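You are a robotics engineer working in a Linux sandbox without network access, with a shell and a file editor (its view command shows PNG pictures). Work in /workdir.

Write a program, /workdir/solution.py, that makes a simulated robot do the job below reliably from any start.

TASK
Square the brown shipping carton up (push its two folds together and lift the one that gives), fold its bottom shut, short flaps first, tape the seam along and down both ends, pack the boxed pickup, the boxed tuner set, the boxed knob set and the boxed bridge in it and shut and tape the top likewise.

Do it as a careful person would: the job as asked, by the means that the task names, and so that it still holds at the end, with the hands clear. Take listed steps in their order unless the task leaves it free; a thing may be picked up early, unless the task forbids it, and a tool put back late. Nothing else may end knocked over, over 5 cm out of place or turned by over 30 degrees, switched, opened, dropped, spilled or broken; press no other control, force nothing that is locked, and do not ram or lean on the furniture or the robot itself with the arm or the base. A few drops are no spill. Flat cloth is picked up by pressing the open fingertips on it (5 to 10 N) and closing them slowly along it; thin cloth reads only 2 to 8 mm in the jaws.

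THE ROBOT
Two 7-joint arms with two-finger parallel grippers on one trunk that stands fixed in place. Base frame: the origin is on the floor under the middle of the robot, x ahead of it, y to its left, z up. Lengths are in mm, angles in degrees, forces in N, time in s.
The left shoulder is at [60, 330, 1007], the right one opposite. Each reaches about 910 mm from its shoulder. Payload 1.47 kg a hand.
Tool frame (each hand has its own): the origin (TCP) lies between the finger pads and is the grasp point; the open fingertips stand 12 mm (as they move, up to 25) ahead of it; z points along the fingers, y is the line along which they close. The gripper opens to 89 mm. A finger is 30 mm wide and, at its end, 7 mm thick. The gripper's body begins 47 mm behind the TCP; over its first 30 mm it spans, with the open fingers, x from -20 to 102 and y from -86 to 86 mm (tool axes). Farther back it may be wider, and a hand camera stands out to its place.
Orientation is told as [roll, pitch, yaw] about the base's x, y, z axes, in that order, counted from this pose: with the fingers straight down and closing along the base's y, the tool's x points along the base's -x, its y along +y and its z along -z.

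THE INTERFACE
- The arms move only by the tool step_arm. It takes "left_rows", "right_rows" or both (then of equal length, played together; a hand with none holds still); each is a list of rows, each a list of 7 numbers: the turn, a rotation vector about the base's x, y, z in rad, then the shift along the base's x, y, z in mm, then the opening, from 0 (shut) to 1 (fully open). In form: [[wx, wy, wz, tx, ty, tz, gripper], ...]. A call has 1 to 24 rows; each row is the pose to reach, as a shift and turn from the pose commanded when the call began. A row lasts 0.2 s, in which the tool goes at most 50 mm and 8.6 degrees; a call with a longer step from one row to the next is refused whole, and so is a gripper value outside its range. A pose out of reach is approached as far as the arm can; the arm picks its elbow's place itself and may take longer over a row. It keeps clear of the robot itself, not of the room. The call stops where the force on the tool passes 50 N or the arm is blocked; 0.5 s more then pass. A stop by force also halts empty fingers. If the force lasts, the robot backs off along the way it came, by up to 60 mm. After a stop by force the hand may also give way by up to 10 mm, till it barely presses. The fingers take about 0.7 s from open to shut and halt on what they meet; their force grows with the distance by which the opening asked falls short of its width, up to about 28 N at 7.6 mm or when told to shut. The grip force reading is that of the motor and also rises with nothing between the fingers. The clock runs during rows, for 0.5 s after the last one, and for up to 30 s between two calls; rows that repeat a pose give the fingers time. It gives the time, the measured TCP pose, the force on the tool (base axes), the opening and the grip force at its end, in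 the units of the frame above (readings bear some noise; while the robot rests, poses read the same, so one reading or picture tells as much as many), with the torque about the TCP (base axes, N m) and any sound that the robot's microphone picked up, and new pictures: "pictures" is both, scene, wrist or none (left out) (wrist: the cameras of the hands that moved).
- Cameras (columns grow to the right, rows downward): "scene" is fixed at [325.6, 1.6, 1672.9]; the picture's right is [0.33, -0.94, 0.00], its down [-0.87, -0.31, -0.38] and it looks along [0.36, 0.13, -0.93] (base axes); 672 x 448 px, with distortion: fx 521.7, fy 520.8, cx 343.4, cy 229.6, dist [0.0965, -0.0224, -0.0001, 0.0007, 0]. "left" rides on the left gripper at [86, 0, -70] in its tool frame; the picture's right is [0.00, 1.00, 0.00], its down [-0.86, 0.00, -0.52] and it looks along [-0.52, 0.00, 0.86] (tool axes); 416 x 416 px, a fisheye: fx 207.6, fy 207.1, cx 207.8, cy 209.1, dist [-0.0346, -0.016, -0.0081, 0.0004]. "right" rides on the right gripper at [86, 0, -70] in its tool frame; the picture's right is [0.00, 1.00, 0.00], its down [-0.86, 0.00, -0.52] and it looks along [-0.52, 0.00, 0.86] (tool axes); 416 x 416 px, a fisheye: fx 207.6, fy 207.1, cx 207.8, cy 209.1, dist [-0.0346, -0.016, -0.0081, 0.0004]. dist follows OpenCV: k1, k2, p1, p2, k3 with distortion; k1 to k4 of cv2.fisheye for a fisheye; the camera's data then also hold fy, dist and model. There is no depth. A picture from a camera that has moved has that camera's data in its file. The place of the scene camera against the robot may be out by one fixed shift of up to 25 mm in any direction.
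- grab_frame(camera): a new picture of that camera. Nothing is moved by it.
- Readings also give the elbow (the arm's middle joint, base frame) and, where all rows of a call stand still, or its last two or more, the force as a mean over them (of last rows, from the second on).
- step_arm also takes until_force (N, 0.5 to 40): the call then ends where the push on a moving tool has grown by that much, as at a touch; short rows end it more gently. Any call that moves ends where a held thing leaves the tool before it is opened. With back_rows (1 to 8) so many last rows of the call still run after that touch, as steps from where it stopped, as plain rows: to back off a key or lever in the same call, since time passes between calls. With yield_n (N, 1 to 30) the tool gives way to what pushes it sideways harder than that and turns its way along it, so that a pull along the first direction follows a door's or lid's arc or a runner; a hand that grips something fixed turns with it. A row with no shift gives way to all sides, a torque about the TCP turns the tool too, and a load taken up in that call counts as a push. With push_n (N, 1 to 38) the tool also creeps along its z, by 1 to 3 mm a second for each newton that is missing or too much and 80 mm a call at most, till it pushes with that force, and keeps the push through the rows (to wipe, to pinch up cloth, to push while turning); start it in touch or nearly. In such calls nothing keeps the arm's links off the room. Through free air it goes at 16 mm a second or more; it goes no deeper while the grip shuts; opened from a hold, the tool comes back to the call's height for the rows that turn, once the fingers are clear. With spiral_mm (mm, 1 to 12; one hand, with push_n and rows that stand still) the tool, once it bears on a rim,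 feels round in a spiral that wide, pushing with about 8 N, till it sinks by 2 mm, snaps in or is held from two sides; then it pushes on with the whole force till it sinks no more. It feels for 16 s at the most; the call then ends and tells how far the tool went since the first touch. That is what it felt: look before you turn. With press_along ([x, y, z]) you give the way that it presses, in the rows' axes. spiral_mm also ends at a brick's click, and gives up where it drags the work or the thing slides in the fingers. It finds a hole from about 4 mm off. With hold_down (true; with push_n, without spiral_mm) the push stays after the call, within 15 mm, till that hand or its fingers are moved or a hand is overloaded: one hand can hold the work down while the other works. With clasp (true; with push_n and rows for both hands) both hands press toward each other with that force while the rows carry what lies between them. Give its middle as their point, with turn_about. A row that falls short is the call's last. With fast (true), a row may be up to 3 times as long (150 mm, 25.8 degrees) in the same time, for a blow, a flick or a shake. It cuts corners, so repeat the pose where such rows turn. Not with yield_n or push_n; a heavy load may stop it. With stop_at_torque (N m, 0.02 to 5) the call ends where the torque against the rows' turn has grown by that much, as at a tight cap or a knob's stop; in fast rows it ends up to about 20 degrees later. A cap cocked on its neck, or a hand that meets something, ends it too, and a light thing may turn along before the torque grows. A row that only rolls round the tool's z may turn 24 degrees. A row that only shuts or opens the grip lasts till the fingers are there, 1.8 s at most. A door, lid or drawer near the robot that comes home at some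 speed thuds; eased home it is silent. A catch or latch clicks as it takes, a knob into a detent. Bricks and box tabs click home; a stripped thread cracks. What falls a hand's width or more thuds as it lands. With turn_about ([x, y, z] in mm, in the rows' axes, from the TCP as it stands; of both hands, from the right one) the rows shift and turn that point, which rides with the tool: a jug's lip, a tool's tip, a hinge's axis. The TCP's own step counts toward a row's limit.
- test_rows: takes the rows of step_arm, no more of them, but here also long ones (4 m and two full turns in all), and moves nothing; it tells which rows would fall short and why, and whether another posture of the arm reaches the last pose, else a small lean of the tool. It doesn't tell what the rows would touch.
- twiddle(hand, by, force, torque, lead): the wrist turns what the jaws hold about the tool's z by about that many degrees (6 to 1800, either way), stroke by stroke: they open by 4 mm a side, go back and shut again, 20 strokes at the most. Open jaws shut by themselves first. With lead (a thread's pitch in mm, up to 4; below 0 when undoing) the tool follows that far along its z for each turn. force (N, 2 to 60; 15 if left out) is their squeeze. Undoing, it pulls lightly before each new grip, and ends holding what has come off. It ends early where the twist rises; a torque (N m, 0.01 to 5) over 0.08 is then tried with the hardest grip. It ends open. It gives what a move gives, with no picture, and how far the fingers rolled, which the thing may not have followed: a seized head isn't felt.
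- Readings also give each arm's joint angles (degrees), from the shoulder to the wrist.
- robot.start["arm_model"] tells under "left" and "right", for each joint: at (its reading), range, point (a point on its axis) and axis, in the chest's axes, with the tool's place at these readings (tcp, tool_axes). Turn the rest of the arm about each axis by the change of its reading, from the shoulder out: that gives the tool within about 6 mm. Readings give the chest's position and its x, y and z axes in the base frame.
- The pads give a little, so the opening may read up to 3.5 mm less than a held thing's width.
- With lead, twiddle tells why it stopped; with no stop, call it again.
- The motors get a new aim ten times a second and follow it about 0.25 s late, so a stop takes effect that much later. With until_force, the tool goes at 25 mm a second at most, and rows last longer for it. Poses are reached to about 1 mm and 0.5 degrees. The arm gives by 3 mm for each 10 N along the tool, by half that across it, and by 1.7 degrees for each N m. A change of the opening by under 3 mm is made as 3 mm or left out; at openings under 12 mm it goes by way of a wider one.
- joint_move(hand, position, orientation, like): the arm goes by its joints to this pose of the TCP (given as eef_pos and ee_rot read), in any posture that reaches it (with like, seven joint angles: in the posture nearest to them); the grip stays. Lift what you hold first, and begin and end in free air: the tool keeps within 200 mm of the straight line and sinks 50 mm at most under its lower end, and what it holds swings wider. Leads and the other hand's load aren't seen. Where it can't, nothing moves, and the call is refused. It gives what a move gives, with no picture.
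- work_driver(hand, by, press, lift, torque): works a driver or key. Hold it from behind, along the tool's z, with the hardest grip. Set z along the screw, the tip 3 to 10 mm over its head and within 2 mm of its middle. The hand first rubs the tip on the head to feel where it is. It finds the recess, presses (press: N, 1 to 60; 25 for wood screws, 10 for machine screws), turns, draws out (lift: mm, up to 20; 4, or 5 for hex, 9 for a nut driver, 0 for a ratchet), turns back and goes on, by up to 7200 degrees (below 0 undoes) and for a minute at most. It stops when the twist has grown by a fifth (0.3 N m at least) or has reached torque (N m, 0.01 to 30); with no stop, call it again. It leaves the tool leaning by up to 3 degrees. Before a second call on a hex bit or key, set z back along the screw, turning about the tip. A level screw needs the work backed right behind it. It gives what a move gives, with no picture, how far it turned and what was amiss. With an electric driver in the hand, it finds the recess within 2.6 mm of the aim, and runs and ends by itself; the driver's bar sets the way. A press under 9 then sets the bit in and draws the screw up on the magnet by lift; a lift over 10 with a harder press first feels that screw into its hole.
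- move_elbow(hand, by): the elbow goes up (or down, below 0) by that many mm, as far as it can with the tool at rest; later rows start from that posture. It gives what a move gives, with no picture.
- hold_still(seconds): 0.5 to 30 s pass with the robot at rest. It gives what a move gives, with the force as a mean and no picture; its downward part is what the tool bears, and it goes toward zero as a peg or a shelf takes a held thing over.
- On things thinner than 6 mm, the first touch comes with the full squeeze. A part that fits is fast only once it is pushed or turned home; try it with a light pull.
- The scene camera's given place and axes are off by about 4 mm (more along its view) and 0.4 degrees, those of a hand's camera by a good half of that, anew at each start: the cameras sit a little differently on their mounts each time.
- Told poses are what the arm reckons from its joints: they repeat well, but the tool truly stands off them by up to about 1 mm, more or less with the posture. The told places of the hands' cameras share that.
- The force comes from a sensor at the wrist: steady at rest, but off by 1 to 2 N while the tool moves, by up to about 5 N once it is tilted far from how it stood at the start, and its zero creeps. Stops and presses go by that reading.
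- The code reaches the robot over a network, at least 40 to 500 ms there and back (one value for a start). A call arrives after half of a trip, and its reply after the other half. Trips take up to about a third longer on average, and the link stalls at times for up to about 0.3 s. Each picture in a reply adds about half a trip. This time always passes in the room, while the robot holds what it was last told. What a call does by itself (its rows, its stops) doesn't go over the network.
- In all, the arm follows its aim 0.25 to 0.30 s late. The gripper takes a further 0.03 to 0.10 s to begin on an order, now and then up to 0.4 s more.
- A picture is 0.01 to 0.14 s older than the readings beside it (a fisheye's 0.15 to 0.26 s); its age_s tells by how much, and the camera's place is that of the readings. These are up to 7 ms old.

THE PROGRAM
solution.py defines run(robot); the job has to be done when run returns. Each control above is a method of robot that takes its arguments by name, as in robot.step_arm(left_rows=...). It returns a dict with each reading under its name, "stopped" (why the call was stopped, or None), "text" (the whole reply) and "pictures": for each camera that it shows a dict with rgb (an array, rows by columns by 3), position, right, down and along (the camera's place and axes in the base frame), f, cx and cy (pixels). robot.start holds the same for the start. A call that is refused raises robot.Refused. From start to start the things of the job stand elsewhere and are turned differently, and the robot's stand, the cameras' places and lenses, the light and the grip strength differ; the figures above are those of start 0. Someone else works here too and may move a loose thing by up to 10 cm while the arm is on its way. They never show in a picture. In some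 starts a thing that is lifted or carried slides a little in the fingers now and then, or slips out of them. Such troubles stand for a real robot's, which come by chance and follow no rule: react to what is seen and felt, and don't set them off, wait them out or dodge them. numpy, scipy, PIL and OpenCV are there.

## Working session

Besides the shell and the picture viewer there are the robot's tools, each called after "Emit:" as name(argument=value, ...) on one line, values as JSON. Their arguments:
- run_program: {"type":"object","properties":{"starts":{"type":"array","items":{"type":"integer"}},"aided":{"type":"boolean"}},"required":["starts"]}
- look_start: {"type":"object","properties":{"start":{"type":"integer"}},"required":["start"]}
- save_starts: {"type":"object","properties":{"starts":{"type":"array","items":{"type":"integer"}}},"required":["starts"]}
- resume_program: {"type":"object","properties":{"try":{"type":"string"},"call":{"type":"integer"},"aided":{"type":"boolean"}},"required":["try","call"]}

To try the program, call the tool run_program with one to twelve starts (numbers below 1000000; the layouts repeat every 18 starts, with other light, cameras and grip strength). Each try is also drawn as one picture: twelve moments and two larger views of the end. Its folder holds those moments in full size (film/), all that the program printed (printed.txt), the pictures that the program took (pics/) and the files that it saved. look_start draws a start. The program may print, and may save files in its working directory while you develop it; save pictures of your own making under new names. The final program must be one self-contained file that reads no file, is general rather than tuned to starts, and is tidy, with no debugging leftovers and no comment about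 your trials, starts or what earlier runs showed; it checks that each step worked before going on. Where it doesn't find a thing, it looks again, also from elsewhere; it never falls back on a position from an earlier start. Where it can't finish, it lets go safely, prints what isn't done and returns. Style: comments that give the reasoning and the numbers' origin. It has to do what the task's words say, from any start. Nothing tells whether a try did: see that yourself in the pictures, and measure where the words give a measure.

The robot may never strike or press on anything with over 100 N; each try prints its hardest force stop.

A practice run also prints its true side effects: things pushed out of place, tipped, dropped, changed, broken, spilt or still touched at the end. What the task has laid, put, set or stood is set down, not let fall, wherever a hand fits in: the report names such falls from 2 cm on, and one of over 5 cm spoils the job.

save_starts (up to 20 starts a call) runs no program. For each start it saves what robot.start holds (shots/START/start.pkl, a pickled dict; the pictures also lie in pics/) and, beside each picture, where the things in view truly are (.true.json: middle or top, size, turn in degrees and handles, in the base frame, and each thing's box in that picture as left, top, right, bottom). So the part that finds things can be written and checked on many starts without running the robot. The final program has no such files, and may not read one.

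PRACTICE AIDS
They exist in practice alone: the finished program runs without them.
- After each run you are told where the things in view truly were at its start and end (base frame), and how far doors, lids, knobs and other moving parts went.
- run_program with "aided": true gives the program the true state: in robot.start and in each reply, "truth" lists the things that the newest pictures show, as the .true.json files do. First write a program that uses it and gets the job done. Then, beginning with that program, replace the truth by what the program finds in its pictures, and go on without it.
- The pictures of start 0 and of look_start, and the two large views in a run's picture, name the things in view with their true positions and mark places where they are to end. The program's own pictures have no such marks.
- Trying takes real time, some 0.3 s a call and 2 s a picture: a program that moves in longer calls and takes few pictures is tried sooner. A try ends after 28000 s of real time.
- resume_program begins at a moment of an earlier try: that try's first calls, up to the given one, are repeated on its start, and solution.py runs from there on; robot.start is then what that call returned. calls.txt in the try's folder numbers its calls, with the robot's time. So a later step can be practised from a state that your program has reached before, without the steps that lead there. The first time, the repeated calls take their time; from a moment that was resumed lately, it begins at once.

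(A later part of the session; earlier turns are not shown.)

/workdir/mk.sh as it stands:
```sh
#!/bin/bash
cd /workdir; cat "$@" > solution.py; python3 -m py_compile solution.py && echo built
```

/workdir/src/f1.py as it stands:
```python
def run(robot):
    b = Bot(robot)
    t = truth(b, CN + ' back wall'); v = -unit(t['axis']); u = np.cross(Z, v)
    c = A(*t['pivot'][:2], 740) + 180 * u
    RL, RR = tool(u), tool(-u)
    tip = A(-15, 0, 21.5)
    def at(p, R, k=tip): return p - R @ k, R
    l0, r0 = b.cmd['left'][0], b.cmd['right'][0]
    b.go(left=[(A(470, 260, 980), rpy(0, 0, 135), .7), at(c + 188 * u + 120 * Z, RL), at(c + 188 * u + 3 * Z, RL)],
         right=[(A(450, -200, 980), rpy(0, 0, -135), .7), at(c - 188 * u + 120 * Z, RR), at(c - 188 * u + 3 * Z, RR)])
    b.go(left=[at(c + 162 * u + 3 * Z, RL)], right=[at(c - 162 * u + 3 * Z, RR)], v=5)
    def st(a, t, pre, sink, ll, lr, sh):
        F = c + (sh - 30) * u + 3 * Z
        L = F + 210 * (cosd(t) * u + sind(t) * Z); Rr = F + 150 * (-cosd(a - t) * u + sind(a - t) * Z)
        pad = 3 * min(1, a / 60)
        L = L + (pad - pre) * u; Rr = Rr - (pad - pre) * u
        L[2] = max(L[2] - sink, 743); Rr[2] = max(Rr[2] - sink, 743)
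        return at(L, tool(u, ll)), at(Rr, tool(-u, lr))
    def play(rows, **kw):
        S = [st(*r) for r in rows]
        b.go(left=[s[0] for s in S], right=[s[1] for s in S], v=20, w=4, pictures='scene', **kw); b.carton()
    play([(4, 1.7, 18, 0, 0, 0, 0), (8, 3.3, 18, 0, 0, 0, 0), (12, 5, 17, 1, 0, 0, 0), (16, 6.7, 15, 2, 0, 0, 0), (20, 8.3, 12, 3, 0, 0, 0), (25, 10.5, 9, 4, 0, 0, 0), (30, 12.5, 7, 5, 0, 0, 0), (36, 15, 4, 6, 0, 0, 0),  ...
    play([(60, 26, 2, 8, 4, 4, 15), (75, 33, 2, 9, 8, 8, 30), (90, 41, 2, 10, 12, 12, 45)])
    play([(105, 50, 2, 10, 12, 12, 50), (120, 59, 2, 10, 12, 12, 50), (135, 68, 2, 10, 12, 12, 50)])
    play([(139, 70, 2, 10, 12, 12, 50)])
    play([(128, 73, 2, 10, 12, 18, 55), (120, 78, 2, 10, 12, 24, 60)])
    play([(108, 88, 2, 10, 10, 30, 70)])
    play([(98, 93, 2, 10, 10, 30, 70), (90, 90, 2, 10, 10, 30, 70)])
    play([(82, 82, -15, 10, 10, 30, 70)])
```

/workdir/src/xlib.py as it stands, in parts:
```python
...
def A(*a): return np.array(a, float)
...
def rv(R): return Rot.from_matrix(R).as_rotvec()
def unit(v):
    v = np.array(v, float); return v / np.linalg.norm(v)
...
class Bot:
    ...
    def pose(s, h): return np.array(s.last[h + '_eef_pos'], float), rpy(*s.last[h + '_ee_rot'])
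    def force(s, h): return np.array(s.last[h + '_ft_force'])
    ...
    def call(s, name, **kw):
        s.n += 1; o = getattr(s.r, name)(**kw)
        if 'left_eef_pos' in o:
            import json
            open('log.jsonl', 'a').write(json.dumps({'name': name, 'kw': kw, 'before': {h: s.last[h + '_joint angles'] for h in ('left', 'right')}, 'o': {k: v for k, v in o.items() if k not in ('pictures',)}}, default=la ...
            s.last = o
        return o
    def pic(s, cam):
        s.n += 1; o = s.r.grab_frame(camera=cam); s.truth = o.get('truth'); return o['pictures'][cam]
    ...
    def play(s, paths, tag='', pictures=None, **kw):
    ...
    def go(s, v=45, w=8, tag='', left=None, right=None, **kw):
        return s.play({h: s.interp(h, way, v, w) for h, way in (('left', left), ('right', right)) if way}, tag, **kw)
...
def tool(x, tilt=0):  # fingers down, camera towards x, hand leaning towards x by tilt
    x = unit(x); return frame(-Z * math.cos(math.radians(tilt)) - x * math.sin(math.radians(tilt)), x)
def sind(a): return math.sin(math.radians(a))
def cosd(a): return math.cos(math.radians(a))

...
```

Emit:
resume_program(try="016_start13", call=11, aided=true)

```text
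start 13: the program ran to its end; ended at 44 s after 9 calls; force stops 0; side effects: none; picture: runs/017_start13/film.png
truly, at the start (base frame, mm): boxed pickup middle [668.0, 209.0, 758.0], turned -90.0 degrees; brown shipping carton inside top [437.0, 99.0, 818.0], turned -95.0 degrees; boxed tuner set middle [670.0, 69.0, 757.0], turned -102.0 degrees; boxed knob set middle [658.0, -58.0, 755.0], turned 115.0 degrees; boxed bridge middle [736.0, -169.0, 754.0], turned 46.0 degrees; brown shipping carton left wall middle [484.0, 125.0, 748.0], turned to 2.0 degrees (shut 90.0, open 0.0); brown shipping carton left bottom flap middle [400.0, 133.0, 748.0], turned to 0.0 degrees (shut 90.0, open 0.0); brown shipping carton left top flap middle [569.0, 118.0, 748.0], turned to 0.0 degrees (shut 90.0, open 0.0); brown shipping carton back wall middle [469.0, -54.0, 751.0], turned to 178.0 degrees (shut 90.0, open 0.0); brown shipping carton front bottom flap middle [393.0, 103.0, 742.0], turned to 0.0 degrees (shut 90.0, open 0.0); brown shipping carton back bottom flap middle [381.0, -47.0, 751.0], turned to 0.0 degrees (shut 90.0, open 0.0); wound copper coil middle [605.0, 400.0, 746.0], turned -90.0 degrees; brown shipping carton front top flap middle [570.0, 88.0, 742.0], turned to 0.0 degrees (shut 90.0, open 0.0); brown shipping carton back top flap middle [558.0, -61.0, 751.0], turned to 0.0 degrees (shut 90.0, open 0.0); red tape gun middle [544.0, -301.0, 769.0], turned -1.0 degrees; flat ceramic magnet middle [655.0, 400.0, 743.0], turned -90.0 degrees
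truly, at the end (base frame, mm): brown shipping carton middle [503.0, 218.0, 742.0], turned -94.0 degrees; boxed pickup middle [668.0, 209.0, 758.0], turned -90.0 degrees; brown shipping carton inside top [459.0, 221.0, 818.0], turned -94.0 degrees; boxed tuner set middle [670.0, 69.0, 757.0], turned -102.0 degrees; boxed knob set middle [658.0, -58.0, 755.0], turned 115.0 degrees; boxed bridge middle [736.0, -169.0, 754.0], turned 46.0 degrees; brown shipping carton left wall middle [506.0, 263.0, 789.0], turned to 35.6 degrees (shut 90.0, open 0.0); brown shipping carton left bottom flap middle [422.0, 269.0, 789.0], turned to 0.1 degrees (shut 90.0, open 0.0); brown shipping carton right wall middle [492.0, 51.0, 786.0], turned to 35.6 degrees (shut 90.0, open 0.0); brown shipping carton left top flap middle [591.0, 257.0, 789.0], turned to 0.0 degrees (shut 90.0, open 0.0); brown shipping carton back wall middle [495.0, 96.0, 833.0], turned to 144.4 degrees (shut 90.0, open 0.0); brown shipping carton right bottom flap middle [407.0, 57.0, 786.0], turned to 0.1 degrees (shut 90.0, open 0.0); brown shipping carton front bottom flap middle [415.0, 224.0, 742.0], turned to 0.0 degrees (shut 90.0, open 0.0); brown shipping carton right top flap middle [577.0, 45.0, 786.0], turned to 0.0 degrees (shut 90.0, open 0.0); brown shipping carton back bottom flap middle [406.0, 102.0, 833.0], turned to 0.1 degrees (shut 90.0, open 0.0); brown shipping carton front top flap middle [592.0, 212.0, 742.0], turned to 0.0 degrees (shut 90.0, open 0.0)
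truly, parts that move: brown shipping carton left wall turns from 90 (shut) to 0 (open) degrees: 2 at the start, 2 to 135 on the way, 35.6 at the end; brown shipping carton left bottom flap turns from 90 (shut) to 0 (open) degrees: 0 at the start, 0 to 0.1 on the way, 0.1 at the end; brown shipping carton left top flap turns from 90 (shut) to 0 (open) degrees: 0 at the start, 0 to 0 on the way, 0 at the end; brown shipping carton back wall turns from 90 (shut) to 0 (open) degrees: 178 at the start, 45 to 178 on the way, 144.4 at the end; brown shipping carton front bottom flap turns from 90 (shut) to 0 (open) degrees: 0 at the start, 0 to 0 on the way, 0 at the end; brown shipping carton back bottom flap turns from 90 (shut) to 0 (open) degrees: 0 at the start, 0 to 0.1 on the way, 0.1 at the end; brown shipping carton front top flap turns from 90 (shut) to 0 (open) degrees: 0 at the start, 0 to 0 on the way, 0 at the end; brown shipping carton back top flap turns from 90 (shut) to 0 (open) degrees: 0 at the start, 0 to 0.1 on the way, 0.1 at the end
[1]  t=25.8 STOP:stopped in row 2 (right hand): the held thing left the tool; the commanded pose is now the   l 483.8 130.3 960.0 | 0 -10 -95 | F 0.0 -0.2 0.2 | w 61.9  r 466.2 -123.5 766.1 | -0 -31 86 | F -0.3 0.0 0.0 | w 62.6
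      leftW=60.1 rightB=0.1 root[482.0, 116.0, 805.0] yaw-95.0 tilt38
[476.5  46.  835.5]
[2]  t=27.1    r 465.0 -134.3 866.0 | -0 -31 86 | F -0.8 0.1 0.0 | w 62.6
[3]  t=32.2    l 477.9 161.6 840.6 | 65 -17 -126 | F 0.4 -0.5 0.6 | w 61.9  r 459.2 -68.1 839.9 | -65 -17 117 | F -0.8 0.1 0.2 | w 62.6
[108.5, -78.5, -106.3, 163.7, 6.3, -46.4, 17.1] [-24.3, 59.1, 59.2, 156.2, 6.6, -77.6, 57.3]
[4]  t=34.2    l 475.5 143.9 839.8 | 65 -17 -126 | F 0.8 -0.4 0.6 | w 61.9  r 460.8 -51.6 839.6 | -65 -17 117 | F -0.2 0.3 -0.5 | w 62.6
[113.4, -79.8, -106.5, 162.9, 6.7, -50.6, 17.6] [-21.0, 59.9, 59.6, 153.7, 8.9, -78.1, 57.1]
[5]  t=36.1    l 475.9 144.0 919.1 | 65 -17 -126 | F 0.4 -0.8 0.3 | w 61.9  r 460.9 -52.1 919.4 | -65 -17 117 | F -0.8 0.2 -0.3 | w 62.6
[106.7, -66.4, -86.6, 165.5, 21.9, -43.7, 25.5] [-32.9, 44.2, 78.5, 158.2, 23.1, -67.0, 60.0]
      backB=0.1 backT=0.1 leftB=0.1 leftW=35.6 rightB=0.1
[6]  t=40.0    l 492.3 193.7 922.6 | -35 -30 -75 | F 0.5 0.1 0.7 | w 61.9  r 477.2 -2.8 922.7 | 35 -30 66 | F -0.2 -0.1 -0.3 | w 62.6
[45.3, 32.0, -55.7, 100.8, 50.6, 102.9, 72.0] [-114.7, -29.4, 126.6, 104.7, 64.6, 86.8, 93.9]
      backB=0.1 backT=0.1 leftB=0.1 leftW=35.6 rightB=0.1 root[503.0, 218.0, 742.0] yaw-94.0 tilt0
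[7]  t=41.3    l 492.7 193.9 877.6 | -35 -30 -75 | F 0.5 0.1 0.7 | w 61.9  r 477.4 -2.5 877.7 | 35 -30 66 | F -0.6 0.0 0.4 | w 62.6
[44.6, 36.6, -54.4, 102.8, 53.6, 99.9, 67.9] [-117.0, -33.5, 129.8, 106.2, 67.8, 84.3, 89.4]
[8]  t=42.4    l 492.5 192.9 871.4 | -35 -30 -75 | F 0.7 -0.4 1.7 | w 61.9  r 477.3 -2.7 871.3 | 35 -30 66 | F -0.4 -0.1 -0.2 | w 62.6
[44.4, 37.2, -53.9, 103.0, 53.9, 99.3, 67.6] [-117.1, -34.1, 129.9, 106.4, 68.4, 84.0, 88.9]
      backB=0.1 backT=0.1 leftB=0.1 leftW=33.7 rightB=0.1 root[503.0, 218.0, 742.0] yaw-94.0 tilt0
[9]  t=44.2    l 495.3 230.1 870.8 | -35 -30 -75 | F 0.2 -0.2 0.6 | w 61.9  r 474.9 -39.6 872.3 | 35 -30 66 | F -0.7 0.0 0.0 | w 62.6
[40.0, 38.1, -54.0, 101.7, 51.8, 101.1, 64.4] [-117.7, -32.5, 127.2, 109.6, 66.3, 85.5, 85.6]
      backB=0.1 leftB=0.1 leftW=35.6 rightB=0.1 root[503.0, 218.0, 742.0] yaw-94.0 tilt0
```

```bash
cd /workdir; cut -c1-220 runs/010_start13/printed.txt | tail -12; echo; cut -c1-200 runs/011_start13/printed.txt | head -24; cat runs/011_start13/calls.txt | head -3; sed -n '/^def run/,$p' runs/011_start13/solution.py
```

```text
[6]  t=31.7    l 485.0 136.5 769.5 | 0 -26 -94 | F 0.0 4.9 -1.1 | w 61.9  r 468.2 -71.7 911.7 | -0 48 85 | F 0.8 -4.4 3.2 | w 61.9
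      frontT=1 leftW=114.6 root[475.0, -22.0, 751.0] yaw-95.0 tilt5
[7]  t=33.8    l 500.4 333.1 969.1 | 0 -25 -94 | F -0.2 -0.3 0.1 | w 61.9  r 467.3 -70.2 910.9 | 0 48 85 | F -0.2 -0.9 1.0 | w 61.9
      frontT=0.9 leftW=109.3 root[474.0, -18.0, 742.0] yaw-95.0 tilt0
[8]  t=35.7    r 471.6 -15.8 890.2 | 0 48 85 | F -0.1 -0.6 1.4 | w 61.9
      frontT=0.9 leftW=126.8 root[475.0, -5.0, 742.0] yaw-95.0 tilt0
[9]  t=37.4    r 478.0 17.3 875.4 | 0 49 85 | F -5.5 -14.6 39.9 | w 64.1
      frontT=0.9 leftW=135 root[480.0, 12.0, 742.0] yaw-95.0 tilt0
[10]  t=38.9 STOP:stopped in row 5 (right hand): the held thing left the tool; the commanded pose is now the   r 472.2 -11.9 891.7 | 0 48 86 | F -1.0 0.1 1.4 | w 61.9
      frontT=0.9 leftW=125.7 root[476.0, 2.0, 742.0] yaw-95.0 tilt0
[11]  t=42.0    r 459.5 -181.6 952.7 | 0 48 85 | F 0.0 -0.1 0.4 | w 61.9
      leftW=81.6 root[476.0, 0.0, 742.0] yaw-95.0 tilt0

[1]  t=44.4    l 499.9 52.3 923.6 | 0 -35 -95 | F 0.1 -0.2 0.5 | w 61.9  r 379.7 -199.9 999.5 | 0 0 86 | F -0.4 -0.5 -0.1 | w 0.0
[2]  t=45.5 STOP:stopped in row 1 (left hand): the force on the tool changed by as much as was asked; the c   l 500.3 53.1 921.8 | 0 -35 -95 | F 0.4 -0.4 1.1 | w 61.9
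[3]  t=46.4    l 500.3 51.4 921.6 | 0 -35 -95 | F -0.4 -0.7 3.2 | w 61.9
      frontT=0.9 leftW=80.7 root[476.0, 0.0, 742.0] yaw-95.0 tilt0
[4]  t=48.7    r 355.8 -51.2 917.6 | -45 0 85 | F -0.6 -0.1 0.1 | w 0.0
      frontT=0.9 leftW=80.8 root[476.0, 0.0, 742.0] yaw-95.0 tilt0
[5]  t=50.6    r 354.0 -50.2 896.8 | -55 -0 86 | F -0.5 0.2 6.5 | w 0.0
      backB=17.7 frontB=0.1 frontT=0.9 leftW=80.4 rightB=-0.4 root[476.0, 1.0, 742.0] yaw-95.0 tilt0
[6]  t=52.7    r 360.7 -51.9 873.0 | -68 -0 85 | F -2.4 0.0 7.9 | w 0.0
      backB=41.7 frontB=0.2 frontT=0.9 leftW=79.9 rightB=-5.2 root[476.0, 1.0, 742.0] yaw-95.0 tilt0
[7]  t=55.3    r 356.3 -51.7 914.7 | -45 -0 86 | F -0.4 0.1 -0.1 | w 0.0
      backB=19.1 frontB=0.2 frontT=0.9 leftW=80 rightB=-1.5 root[476.0, 1.0, 742.0] yaw-94.0 tilt0
[8]  t=58.4    r 376.0 -55.4 854.6 | -80 -0 85 | F -3.8 -1.1 6.9 | w 0.0
      backB=51.8 frontB=0.2 frontT=0.9 leftW=79.1 rightB=-9.1 root[487.0, 6.0, 742.0] yaw-89.0 tilt0
[9]  t=60.4    r 394.1 -56.9 844.8 | -90 -0 85 | F -3.5 -1.6 4.7 | w 0.0
      backB=51.2 frontB=0.2 frontT=0.9 leftW=78.5 rightB=-9.5 root[505.0, 15.0, 742.0] yaw-81.0 tilt0
[10]  t=62.3    r 375.2 -53.2 851.6 | -80 -0 86 | F -2.2 -0.1 0.2 | w 0.0
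      backB=36.8 frontB=0.2 frontT=0.9 leftW=78.3 rightB=-5.3 root[505.0, 15.0, 742.0] yaw-81.0 tilt0
[11]  t=65.0    r 353.6 -50.8 894.6 | -55 0 86 | F -0.3 -0.3 -0.3 | w 0.0
      backB=26.6 frontB=0.2 frontT=0.9 leftW=78.2 rightB=-2.9 root[505.0, 15.0, 742.0] yaw-81.0 tilt0
[12]  t=69.0    r 417.2 -57.5 843.7 | -90 0 85 | F -3.8 -2.6 -1.8 | w 0.0
      backB=31.1 frontB=0.2 frontT=0.9 leftW=81.9 rightB=-1.8 root[529.0, 17.0, 742.0] yaw-70.0 tilt1
[13]  t=71.2    r 433.1 -59.8 852.3 | -90 0 85 | F -4.7 -4.0 -2.9 | w 0.0
      backB=26.5 frontB=0.2 frontT=1.8 leftW=84.7 rightB=-1.5 root[541.0, 17.0, 743.0] yaw-64.0 tilt2
1 5.4 s step_arm
2 8.5 s step_arm
3 10.0 s step_arm
def run(robot):
    b = Bot(robot)
    u = unit(A(0.08, 0.997, 0)); v = np.cross(u, Z)
    top = A(474, -21, 896); H = top - 50.5 * v - 3.5 * Z
    RL = tool(u, 35)
    b.go(left=[(top + 75 * u + 20 * v + 60 * Z, RL, 0.7), (top + 75 * u + 20 * v + 28 * Z, RL)], right=[(A(380, -200, 1000), tool(-u, 0), 0.0)])
    b.move('left', b.cmd['left'][0] - 20 * Z, until_force=3); b.move('left', b.cmd['left'][0] - 2 * Z, pictures='scene'); b.carton()
    def fp(be, back=0):
        el = max(0, 45 - be / 2); z = v * cosd(el) - Z * sind(el); R = frame(z, -u)
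        n = -v * sind(be) + Z * cosd(be); pt = H - 40 * u + 50 * (-v * cosd(be) - Z * sind(be)) + (3.5 + 5 + back) * n
        return pt - 20 * z, R
    b.go(right=[fp(0, 50), fp(0, 3)], pictures='scene'); b.carton()
    def fold(a0, a1):
        b.go(right=[fp(a) for a in np.linspace(a0, a1, 2 + int(abs(a1 - a0) / 8))[1:]] + [fp(a1)] * 3, pictures='both'); b.carton()
    fold(0, 20); fold(20, 45); fold(45, 0); fold(0, 70); fold(70, 92); fold(92, 70); fold(70, 20); fold(20, 120); fold(120, 140); fold(140, 60)
```

View /workdir/runs/017_start13/film.png

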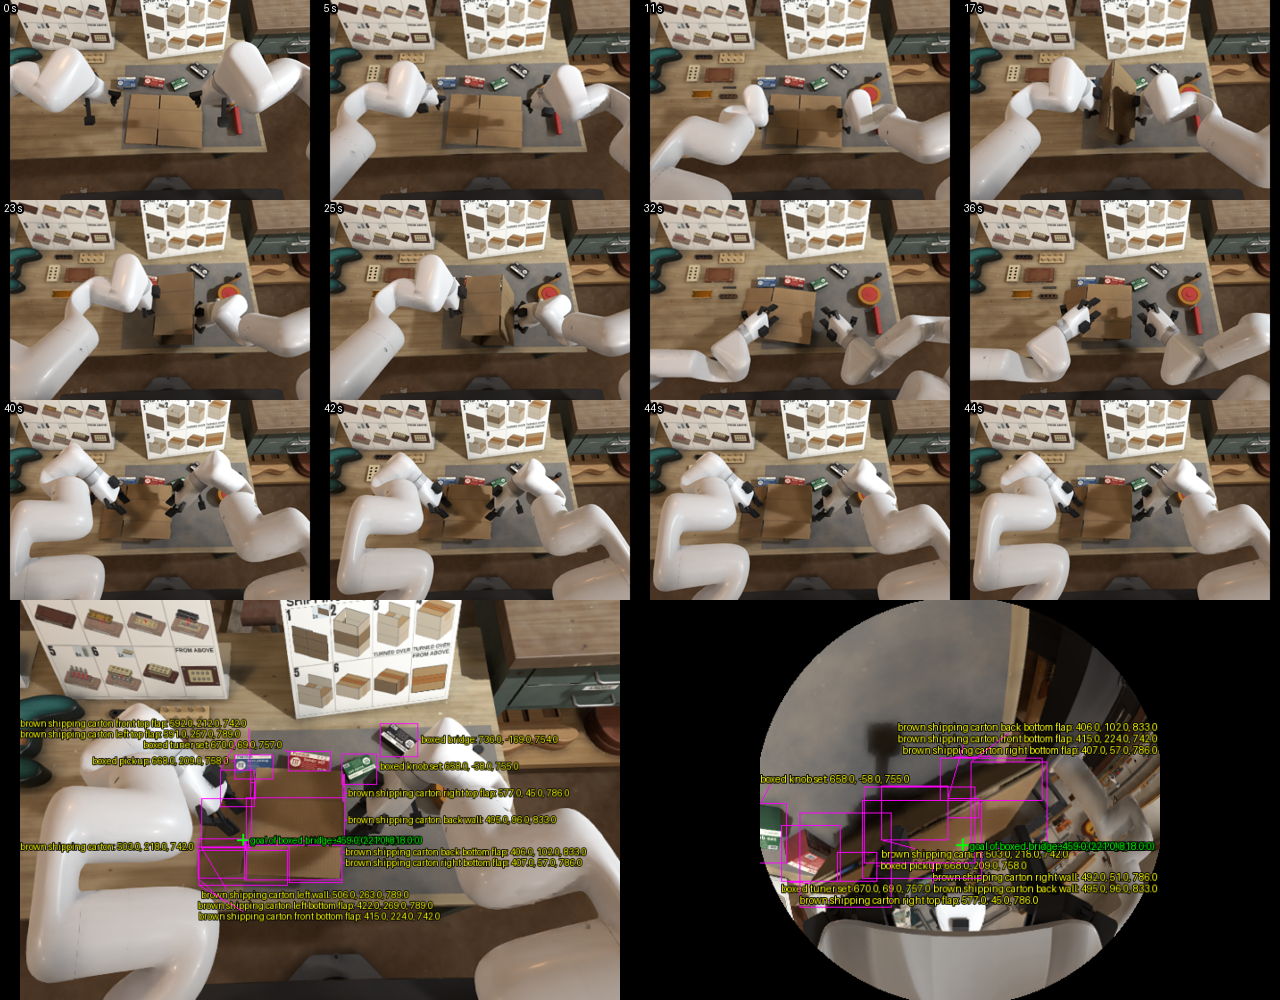

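```bash
cd /workdir; cut -c1-200 runs/009_start13/printed.txt | tail -8; cat > src/f3.py <<'E'
tip = A(-15, 0, 21.5)
def at(p, R, k=tip): return p - R @ k, R
def run(robot):
    b = Bot(robot); b.verbose = False
    u = unit(A(0.08, 0.997, 0)); v = np.cross(u, Z); c = A(475.5, 20.5, 740)
    def st(a):
        t = a / 2 * (.85 + .15 * a / 135)
        F = c - 30 * u + 25 * Z
        L = F + 210 * (cosd(t) * u + sind(t) * Z); Rr = F + 150 * (-cosd(a - t) * u + sind(a - t) * Z)
        ln = 12 * min(1, max(0, (a - 42) / 48))
        return at(L + u - 7 * Z, tool(u, ln)), at(Rr - u - 7 * Z, tool(-u, ln))
    b.cmd['left'] = (b.cmd['left'][0] - 3 * u, b.cmd['left'][1]); b.cmd['right'] = (b.cmd['right'][0] + 3.5 * u, b.cmd['right'][1])
    a0 = 42
    for a in (50, 70, 90, 80, 70, 55, 70, 90, 110, 125, 125, 115, 100, 90, 80, 70, 60):
        S = [st(x) for x in np.linspace(a0, a, 2 + int(abs(a - a0) / 5))[1:]]; a0 = a
        b.go(left=[s[0] for s in S], right=[s[1] for s in S], v=20, w=4)
        b.call('hold_still', seconds=1 if a != 125 else 10); F = (b.force('left') - b.force('right')) / 2; Sm = b.force('left') + b.force('right')
        b.pic('scene'); w = [t['now'] for t in b.truth if t['name'].endswith('left wall')] or [180 - t['now'] for t in b.truth if t['name'].endswith('back wall')]
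        d = b.pose('left')[0] - b.pose('right')[0]; f = F @ unit(d); ww = w[0]
        D = math.sqrt(210**2 + 150**2 + 2 * 210 * 150 * cosd(ww))
        print(a, ww, 'F', F, 'sum', Sm, 'tau %.3f' % (f * 31.5 * sind(ww) / D))
E
./mk.sh src/xlib.py src/f3.py
```

```text
      frontB=0.2 leftW=70 root[482.0, 103.0, 743.0] yaw-95.0 tilt1
[8]  t=34.7    l 492.8 229.7 769.2 | -0 -30 -95 | F 0.1 2.0 0.7 | w 61.9  r 471.9 -14.6 898.8 | 0 0 85 | F -0.1 -1.9 0.8 | w 61.9
      frontB=0.2 leftW=94.4 root[481.0, 97.0, 743.0] yaw-95.0 tilt1
[9]  t=37.1    l 492.7 229.1 769.1 | -0 -30 -95 | F -0.2 0.6 1.7 | w 61.9  r 466.0 -92.5 879.0 | 0 -0 85 | F -0.2 -0.9 0.2 | w 61.9
      frontB=0.2 leftW=59.8 root[482.0, 105.0, 742.0] yaw-95.0 tilt0
[10]  t=38.2    l 492.7 229.1 769.0 | -0 -30 -94 | F -0.1 -0.2 0.5 | w 61.9  r 461.5 -144.6 878.7 | 0 -0 86 | F -0.6 -0.2 0.3 | w 61.9
      frontB=0.2 leftW=35.7 root[482.0, 106.0, 742.0] yaw-95.0 tilt0
      frontB=0.2 leftW=35.7 root[482.0, 106.0, 742.0] yaw-95.0 tilt0
built
```

Emit:
resume_program(try="016_start13", call=4, aided=true)

```text
start 13: the program ran to its end; ended at 85 s after 51 calls; force stops 0; side effects: none; picture: runs/018_start13/film.png
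truly, at the start (base frame, mm): boxed pickup middle [668.0, 209.0, 758.0], turned -90.0 degrees; brown shipping carton inside top [437.0, 99.0, 818.0], turned -95.0 degrees; boxed tuner set middle [670.0, 69.0, 757.0], turned -102.0 degrees; boxed knob set middle [658.0, -58.0, 755.0], turned 115.0 degrees; boxed bridge middle [736.0, -169.0, 754.0], turned 46.0 degrees; brown shipping carton left wall middle [484.0, 125.0, 748.0], turned to 2.0 degrees (shut 90.0, open 0.0); brown shipping carton left bottom flap middle [400.0, 133.0, 748.0], turned to 0.0 degrees (shut 90.0, open 0.0); brown shipping carton left top flap middle [569.0, 118.0, 748.0], turned to 0.0 degrees (shut 90.0, open 0.0); brown shipping carton back wall middle [469.0, -54.0, 751.0], turned to 178.0 degrees (shut 90.0, open 0.0); brown shipping carton front bottom flap middle [393.0, 103.0, 742.0], turned to 0.0 degrees (shut 90.0, open 0.0); brown shipping carton back bottom flap middle [381.0, -47.0, 751.0], turned to 0.0 degrees (shut 90.0, open 0.0); wound copper coil middle [605.0, 400.0, 746.0], turned -90.0 degrees; brown shipping carton front top flap middle [570.0, 88.0, 742.0], turned to 0.0 degrees (shut 90.0, open 0.0); brown shipping carton back top flap middle [558.0, -61.0, 751.0], turned to 0.0 degrees (shut 90.0, open 0.0); red tape gun middle [544.0, -301.0, 769.0], turned -1.0 degrees; flat ceramic magnet middle [655.0, 400.0, 743.0], turned -90.0 degrees
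truly, at the end (base frame, mm): brown shipping carton middle [473.0, 84.0, 742.0], turned -95.0 degrees; boxed pickup middle [668.0, 209.0, 758.0], turned -90.0 degrees; brown shipping carton inside top [429.0, 88.0, 819.0], turned -95.0 degrees; boxed tuner set middle [670.0, 69.0, 757.0], turned -102.0 degrees; boxed knob set middle [658.0, -58.0, 755.0], turned 115.0 degrees; boxed bridge middle [736.0, -169.0, 754.0], turned 46.0 degrees; brown shipping carton right wall middle [460.0, -85.0, 782.0], turned to 32.4 degrees (shut 90.0, open 0.0); brown shipping carton left wall middle [477.0, 127.0, 786.0], turned to 32.4 degrees (shut 90.0, open 0.0); brown shipping carton back wall middle [463.0, -42.0, 826.0], turned to 147.6 degrees (shut 90.0, open 0.0); brown shipping carton right top flap middle [544.0, -91.0, 782.0], turned to 0.5 degrees (shut 90.0, open 0.0); brown shipping carton left top flap middle [562.0, 120.0, 785.0], turned to 0.2 degrees (shut 90.0, open 0.0); brown shipping carton right bottom flap middle [375.0, -78.0, 782.0], turned to 0.4 degrees (shut 90.0, open 0.0); brown shipping carton back top flap middle [552.0, -49.0, 826.0], turned to 0.0 degrees (shut 90.0, open 0.0); brown shipping carton left bottom flap middle [392.0, 133.0, 785.0], turned to 0.2 degrees (shut 90.0, open 0.0); brown shipping carton back bottom flap middle [375.0, -35.0, 826.0], turned to 0.0 degrees (shut 90.0, open 0.0); brown shipping carton front top flap middle [562.0, 77.0, 742.0], turned to 0.1 degrees (shut 90.0, open 0.0)
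truly, parts that move: brown shipping carton left wall turns from 90 (shut) to 0 (open) degrees: 2 at the start, 2 to 90.2 on the way, 32.4 at the end; brown shipping carton left bottom flap turns from 90 (shut) to 0 (open) degrees: 0 at the start, 0 to 0.2 on the way, 0.2 at the end; brown shipping carton left top flap turns from 90 (shut) to 0 (open) degrees: 0 at the start, 0 to 0.2 on the way, 0.2 at the end; brown shipping carton back wall turns from 90 (shut) to 0 (open) degrees: 178 at the start, 89.8 to 178 on the way, 147.6 at the end; brown shipping carton front bottom flap turns from 90 (shut) to 0 (open) degrees: 0 at the start, 0 to 0 on the way, -0 at the end; brown shipping carton back bottom flap turns from 90 (shut) to 0 (open) degrees: 0 at the start, 0 to 0 on the way, 0 at the end; brown shipping carton front top flap turns from 90 (shut) to 0 (open) degrees: 0 at the start, 0 to 0.1 on the way, 0.1 at the end; brown shipping carton back top flap turns from 90 (shut) to 0 (open) degrees: 0 at the start, 0 to 0 on the way, 0 at the end
50 45.7 F [-0.2  3.5  0.3] sum [-0.8 -0.4 -0.8] tau 0.236
70 69.7 F [-0.2  2.2  0.2] sum [-0.5  0.  -1.1] tau 0.217
90 90.0 F [-0.1  1.2  0.1] sum [-0.3  0.  -0.9] tau 0.146
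80 80.3 F [-0.1  1.4  0.2] sum [-0.4 -0.4 -0.5] tau 0.157
70 70.0 F [-0.2  1.2  0.1] sum [-0.2 -0.1 -0.7] tau 0.123
55 32.4 F [-0.  -0.1  0.2] sum [-0.5 -0.1  0.3] tau -0.002
70 32.4 F [0.3 0.2 0.1] sum [-0.3 -0.7  0.4] tau 0.014
90 32.4 F [ 0.1 -0.1  0.1] sum [-0.4 -0.3  0.4] tau -0.001
110 32.4 F [0.2 0.2 0.2] sum [-0.2 -0.2  0. ] tau 0.012
125 32.4 F [0.3 0.3 0.1] sum [-0.6 -0.6 -0.1] tau 0.016
125 32.4 F [0.2 0.3 0.1] sum [-0.5 -0.8 -0.1] tau 0.016
115 32.4 F [ 0.1 -0.   0.1] sum [-0.2 -0.5  0.4] tau -0.001
100 32.4 F [ 0.1 -0.2 -0.1] sum [-0.6 -0.8  0.2] tau -0.010
90 32.4 F [ 0.1 -0.1  0. ] sum [-0.1 -0.2  0.5] tau -0.004
80 32.4 F [0.2 0.1 0.1] sum [-0.4 -0.7  0.1] tau 0.008
70 32.4 F [0.1 0.1 0. ] sum [-0.1 -0.6  0.5] tau 0.005
60 32.4 F [ 0.  -0.1 -0.2] sum [-0.2 -0.3  0.2] tau -0.003
```

```bash
cd /workdir; python3 - <<'E'
s=open('src/f1.py').read(); i=s.index("    play([(60, 26")
t=open('src/f3.py').read(); j=t.index("    def st(a):")
t=t[j:].replace("(50, 70, 90, 80, 70, 55, 70, 90, 110, 125, 125, 115, 100, 90, 80, 70, 60)","(70, 90, 110, 125, 135, 125, 115, 105, 95, 88, 80)").replace("seconds=1 if a != 125 else 10","seconds=1").replace("L + u - 7","L + 0.5 * u - 7").replace("Rr - u - 7","Rr - 0.5 * u - 7")
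open('src/f4.py','w').write(s[:i]+"    b.verbose = False\n"+t)
E
./mk.sh src/xlib.py src/f4.py
```

```text
built
```

Emit:
run_program(starts=[13], aided=true)

```text
start 13: the program ran to its end; ended at 47 s after 37 calls; force stops 0; side effects: none; picture: runs/019_start13/film.png
truly, at the start (base frame, mm): boxed pickup middle [668.0, 209.0, 758.0], turned -90.0 degrees; brown shipping carton inside top [437.0, 99.0, 818.0], turned -95.0 degrees; boxed tuner set middle [670.0, 69.0, 757.0], turned -102.0 degrees; boxed knob set middle [658.0, -58.0, 755.0], turned 115.0 degrees; boxed bridge middle [736.0, -169.0, 754.0], turned 46.0 degrees; brown shipping carton left wall middle [484.0, 125.0, 748.0], turned to 2.0 degrees (shut 90.0, open 0.0); brown shipping carton left bottom flap middle [400.0, 133.0, 748.0], turned to 0.0 degrees (shut 90.0, open 0.0); brown shipping carton left top flap middle [569.0, 118.0, 748.0], turned to 0.0 degrees (shut 90.0, open 0.0); brown shipping carton back wall middle [469.0, -54.0, 751.0], turned to 178.0 degrees (shut 90.0, open 0.0); brown shipping carton front bottom flap middle [393.0, 103.0, 742.0], turned to 0.0 degrees (shut 90.0, open 0.0); brown shipping carton back bottom flap middle [381.0, -47.0, 751.0], turned to 0.0 degrees (shut 90.0, open 0.0); wound copper coil middle [605.0, 400.0, 746.0], turned -90.0 degrees; brown shipping carton front top flap middle [570.0, 88.0, 742.0], turned to 0.0 degrees (shut 90.0, open 0.0); brown shipping carton back top flap middle [558.0, -61.0, 751.0], turned to 0.0 degrees (shut 90.0, open 0.0); red tape gun middle [544.0, -301.0, 769.0], turned -1.0 degrees; flat ceramic magnet middle [655.0, 400.0, 743.0], turned -90.0 degrees
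truly, at the end (base frame, mm): brown shipping carton middle [478.0, 65.0, 839.0], turned -95.0 degrees; boxed pickup middle [668.0, 209.0, 758.0], turned -90.0 degrees; brown shipping carton inside top [428.0, -1.0, 870.0], turned -95.0 degrees; boxed tuner set middle [670.0, 69.0, 757.0], turned -102.0 degrees; boxed knob set middle [658.0, -58.0, 755.0], turned 115.0 degrees; boxed bridge middle [736.0, -169.0, 754.0], turned 46.0 degrees; brown shipping carton back wall middle [466.0, -88.0, 840.0], turned to 114.2 degrees (shut 90.0, open 0.0); brown shipping carton back top flap middle [554.0, -95.0, 840.0], turned to 0.0 degrees (shut 90.0, open 0.0); brown shipping carton back bottom flap middle [377.0, -81.0, 840.0], turned to 0.0 degrees (shut 90.0, open 0.0); brown shipping carton left wall middle [476.0, 31.0, 937.0], turned to 65.8 degrees (shut 90.0, open 0.0); brown shipping carton front bottom flap middle [390.0, 72.0, 839.0], turned to -0.0 degrees (shut 90.0, open 0.0); brown shipping carton front top flap middle [567.0, 57.0, 839.0], turned to 0.0 degrees (shut 90.0, open 0.0); brown shipping carton right wall middle [468.0, -55.0, 742.0], turned to 65.8 degrees (shut 90.0, open 0.0); brown shipping carton left bottom flap middle [391.0, 38.0, 937.0], turned to 0.0 degrees (shut 90.0, open 0.0); brown shipping carton left top flap middle [560.0, 24.0, 937.0], turned to 0.0 degrees (shut 90.0, open 0.0); brown shipping carton right bottom flap middle [384.0, -47.0, 742.0], turned to 0.0 degrees (shut 90.0, open 0.0)
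truly, parts that move: brown shipping carton left wall turns from 90 (shut) to 0 (open) degrees: 2 at the start, 2 to 133.9 on the way, 65.8 at the end; brown shipping carton left bottom flap turns from 90 (shut) to 0 (open) degrees: 0 at the start, 0 to 0 on the way, 0 at the end; brown shipping carton left top flap turns from 90 (shut) to 0 (open) degrees: 0 at the start, 0 to 0 on the way, 0 at the end; brown shipping carton back wall turns from 90 (shut) to 0 (open) degrees: 178 at the start, 46.1 to 178 on the way, 114.2 at the end; brown shipping carton front bottom flap turns from 90 (shut) to 0 (open) degrees: 0 at the start, 0 to 0 on the way, -0 at the end; brown shipping carton back bottom flap turns from 90 (shut) to 0 (open) degrees: 0 at the start, 0 to 0 on the way, 0 at the end; brown shipping carton front top flap turns from 90 (shut) to 0 (open) degrees: 0 at the start, 0 to 0 on the way, 0 at the end; brown shipping carton back top flap turns from 90 (shut) to 0 (open) degrees: 0 at the start, 0 to 0 on the way, 0 at the end
[2]  t=8.9    l 491.8 223.3 764.3 | -0 0 -94 | F -0.1 -0.2 0.2 | w 61.9  r 458.9 -182.2 764.1 | 0 0 86 | F -0.6 -0.2 0.2 | w 61.9
[3]  t=10.7    l 490.7 214.3 764.6 | -0 1 -94 | F 1.2 27.5 4.8 | w 62.3  r 460.8 -172.8 764.3 | 1 1 85 | F -2.9 -28.7 7.7 | w 62.3
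[4]  t=13.2    l 489.8 206.9 821.8 | -0 0 -95 | F -0.2 5.0 0.4 | w 61.9  r 461.2 -163.5 817.7 | 0 0 85 | F -0.5 -5.8 -0.3 | w 61.9
      leftW=38.8 root[481.0, 91.0, 771.0] yaw-94.0 tilt16
70 66.0 F [-0.   2.6  0.5] sum [-0.5  0.  -1.1] tau 0.247
90 87.6 F [-0.2  1.5  0.2] sum [-0.1 -0.3 -0.9] tau 0.185
110 108.1 F [-0.1  1.1  0.4] sum [-0.2 -0.6 -0.5] tau 0.159
125 123.5 F [-0.1  1.1  0.3] sum [-0.9  0.  -0.6] tau 0.166
135 133.7 F [0.1 1.  0.6] sum [-0.2 -0.2 -0.9] tau 0.168
125 74.7 F [-0.4  0.6  2.2] sum [-1.9  0.7  4.5] tau 0.107
115 65.8 F [0.1 0.1 0.1] sum [-0.2 -0.7  0.6] tau 0.007
105 65.8 F [ 0.1 -0.2  0. ] sum [-0.4  0.   0.4] tau -0.018
95 65.8 F [0.1 0.  0. ] sum [-0.3  0.   0.2] tau 0.000
88 65.8 F [0.1 0.  0. ] sum [-0.7 -0.2  0.2] tau 0.001
80 65.8 F [0.1 0.1 0. ] sum [-0.1 -0.6  0. ] tau 0.010
```

```bash
cd /workdir
cat > ik.py <<'E'
import numpy as np, math, json, glob, sys
sys.path.insert(0,'src')
from xlib import *
PTS=np.array([[0,0,0],[0,0,0],[0,0,293],[52.5,0,293],[-25,0,635.5],[-25,0,635.5],[-101,0,732.5]],float)
AX=np.array([Z,Y,Z,Y,Z,Y,Z]); TCP=A(-101,0,882.3); RT=np.diag([-1.,-1,1])
LO=np.radians([-175,-116,-175,-3,-175,-95,-175]); HI=np.radians([175,118,175,181,175,178,175])
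def rod(a,t):
    K=np.array([[0,-a[2],a[1]],[a[2],0,-a[0]],[-a[1],a[0],0]]);return np.eye(3)+math.sin(t)*K+(1-math.cos(t))*K@K
def fk(h,q):
    sg=1 if h=='right' else -1; R=np.eye(3); o=A(60,-330*sg,1007); P=[];W=[]
    for i in range(7):
        a=AX[i]*(sg if i%2==0 else 1); p=o+R@PTS[i]; P.append(p); W.append(R@a)
        R=R@rod(a,q[i]); o=p-R@PTS[i]
    return o+R@TCP,R@RT,np.array(P),np.array(W)
def jac(h,q):
    p,R,P,W=fk(h,q); return p,R,P,W,np.vstack([np.cross(W,p-P).T/1000,W.T])
def track(h,q,path,bias=None,wt=np.ones(7),n=2):
    for p,R in path:
        for k in range(n+2):
            p0,R0_,P,W,J=jac(h,q); e=np.r_[(p-p0)/1000,rv(R@R0_.T)]
            if k<n: e=e/(n-k)
            Jp=(J*wt).T@np.linalg.inv((J*wt)@J.T+1e-5*np.eye(6)); dq=Jp@e
            if bias and k<n: dq+=(np.eye(7)-Jp@J)@bias(h,q,P,W)/n
            q=q+dq
    return q
def cases():
    out=[]
    for f in sorted(glob.glob('runs/*/log.jsonl')):
        for l in open(f):
            d=json.loads(l)
            if d['name']!='step_arm' or d['o']['stopped']: continue
            for h in ('left','right'):
                if h+'_rows' in d['kw'] and len(d['kw'][h+'_rows'])>=6 and 'push_n' not in d['kw']:
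                    q0=np.radians(d['before'][h]); p,R,_,_=fk(h,q0)
                    path=[(p+A(*r[3:6]),Rot.from_rotvec(r[:3]).as_matrix()@R) for r in d['kw'][h+'_rows']]
                    out.append((f[5:8],h,q0,path,np.radians(d['o'][h+'_joint angles'])))
    return out
if __name__=='__main__':
    np.set_printoptions(precision=0)
    for f,h,q0,path,q1 in cases():
        if np.abs(q1-q0).max()>0.25: print(f,h[0],len(path),np.degrees(q0),np.degrees(q1),np.degrees(track(h,q0,path)-q1))
E
python3 ik.py | sed 's/\. */ /g;s/  */ /g' | sort -u -k2 | head -50; python3 -c "
import json
d=[json.loads(l) for l in open('/workdir/runs/017_start13/log.jsonl')][0]; print(d['o']['stopped'])"
```

```text
017 l 10 [ 51 -2 -29 121 10 58 102 ] [ 108 -78 -106 164 6 -46 17 ] [ 0 1 -0 -0 -1 0 1 ]
014 l 11 [ 62 5 -47 125 17 58 9 ] [ 66 18 -49 134 62 43 60 ] [-4 -1 4 0 -2 -2 1 ]
015 l 11 [ 67 7 -52 125 19 58 7 ] [ 64 22 -46 134 66 42 56 ] [ 1 0 -1 -0 1 1 -1 ]
016 l 14 [ 52 -8 -40 128 -6 58 25 ] [ 47 20 -32 133 20 31 85 ] [-1 -0 1 0 -1 -0 1 ]
017 l 16 [107 -66 -87 166 22 -44 26 ] [ 45 32 -56 101 51 103 72 ] [ 0 -0 0 -0 -0 -0 0 ]
016 l 24 [ 86 -32 -63 120 -29 77 -146 ] [ 52 -8 -40 128 -6 58 25 ] [ 3 -0 -3 0 -1 0 0 ]
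014 l 24 [ 86 -32 -63 120 -29 77 -146 ] [ 62 5 -47 125 17 58 9 ] [ 5 1 -5 -0 1 1 -1 ]
015 l 24 [ 86 -32 -63 120 -29 77 -146 ] [ 67 7 -52 125 19 58 7 ] [ 0 0 -0 -0 0 -0 -0 ]
017 l 6 [ 113 -80 -106 163 7 -51 18 ] [107 -66 -87 166 22 -44 26 ] [ 0 -0 0 -0 0 0 -0 ]
017 r 10 [ 20 1 -4 139 49 39 73 ] [-24 59 59 156 7 -78 57 ] [ 53 -54 -56 -4 172 120 -129 ]
014 r 11 [ 28 -0 -26 137 -0 44 3 ] [ 30 14 -27 140 13 29 -7 ] [-3 -0 3 -0 -2 -0 1 ]
015 r 13 [ 9 14 -28 127 64 89 -43 ] [ 21 18 -18 136 96 93 -18 ] [-2 0 2 0 -0 -0 -1 ]
016 r 14 [ 31 -8 -12 130 -2 58 30 ] [ 30 14 -9 138 5 28 111 ] [-3 -0 3 0 -2 -0 1 ]
017 r 16 [-33 44 78 158 23 -67 60 ] [-115 -29 127 105 65 87 94 ] [-1 0 1 0 -0 -0 0 ]
014 r 24 [ 30 14 -27 139 13 29 -7 ] [ 31 9 -29 131 95 91 12 ] [ 4 1 -4 -0 0 1 -0 ]
015 r 24 [ 30 18 -27 134 16 31 -9 ] [ 9 14 -28 127 64 89 -43 ] [ 2 -0 -2 -0 0 0 0 ]
014 r 24 [ 56 -11 -26 112 -5 77 -149 ] [ 28 -0 -26 137 -0 44 3 ] [ 4 0 -4 -0 -0 0 -0 ]
015 r 24 [ 56 -11 -26 112 -5 77 -149 ] [ 30 4 -28 132 3 44 0 ] [ 4 0 -4 -0 0 0 0 ]
016 r 24 [ 56 -11 -26 112 -5 77 -149 ] [ 31 -8 -12 130 -2 58 30 ] [ 4 -0 -3 -0 -1 0 1 ]
016 r 6 [ 32 8 -10 135 2 38 116 ] [ 33 6 -5 131 17 39 110 ] [ 0 0 -0 -0 -0 0 0 ]
017 r 6 [-21 60 60 154 9 -78 57 ] [-33 44 78 158 23 -67 60 ] [ 0 1 0 -0 0 -0 -1 ]
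stopped in row 2 (right hand): the held thing left the tool; the commanded pose is now the measured one
```

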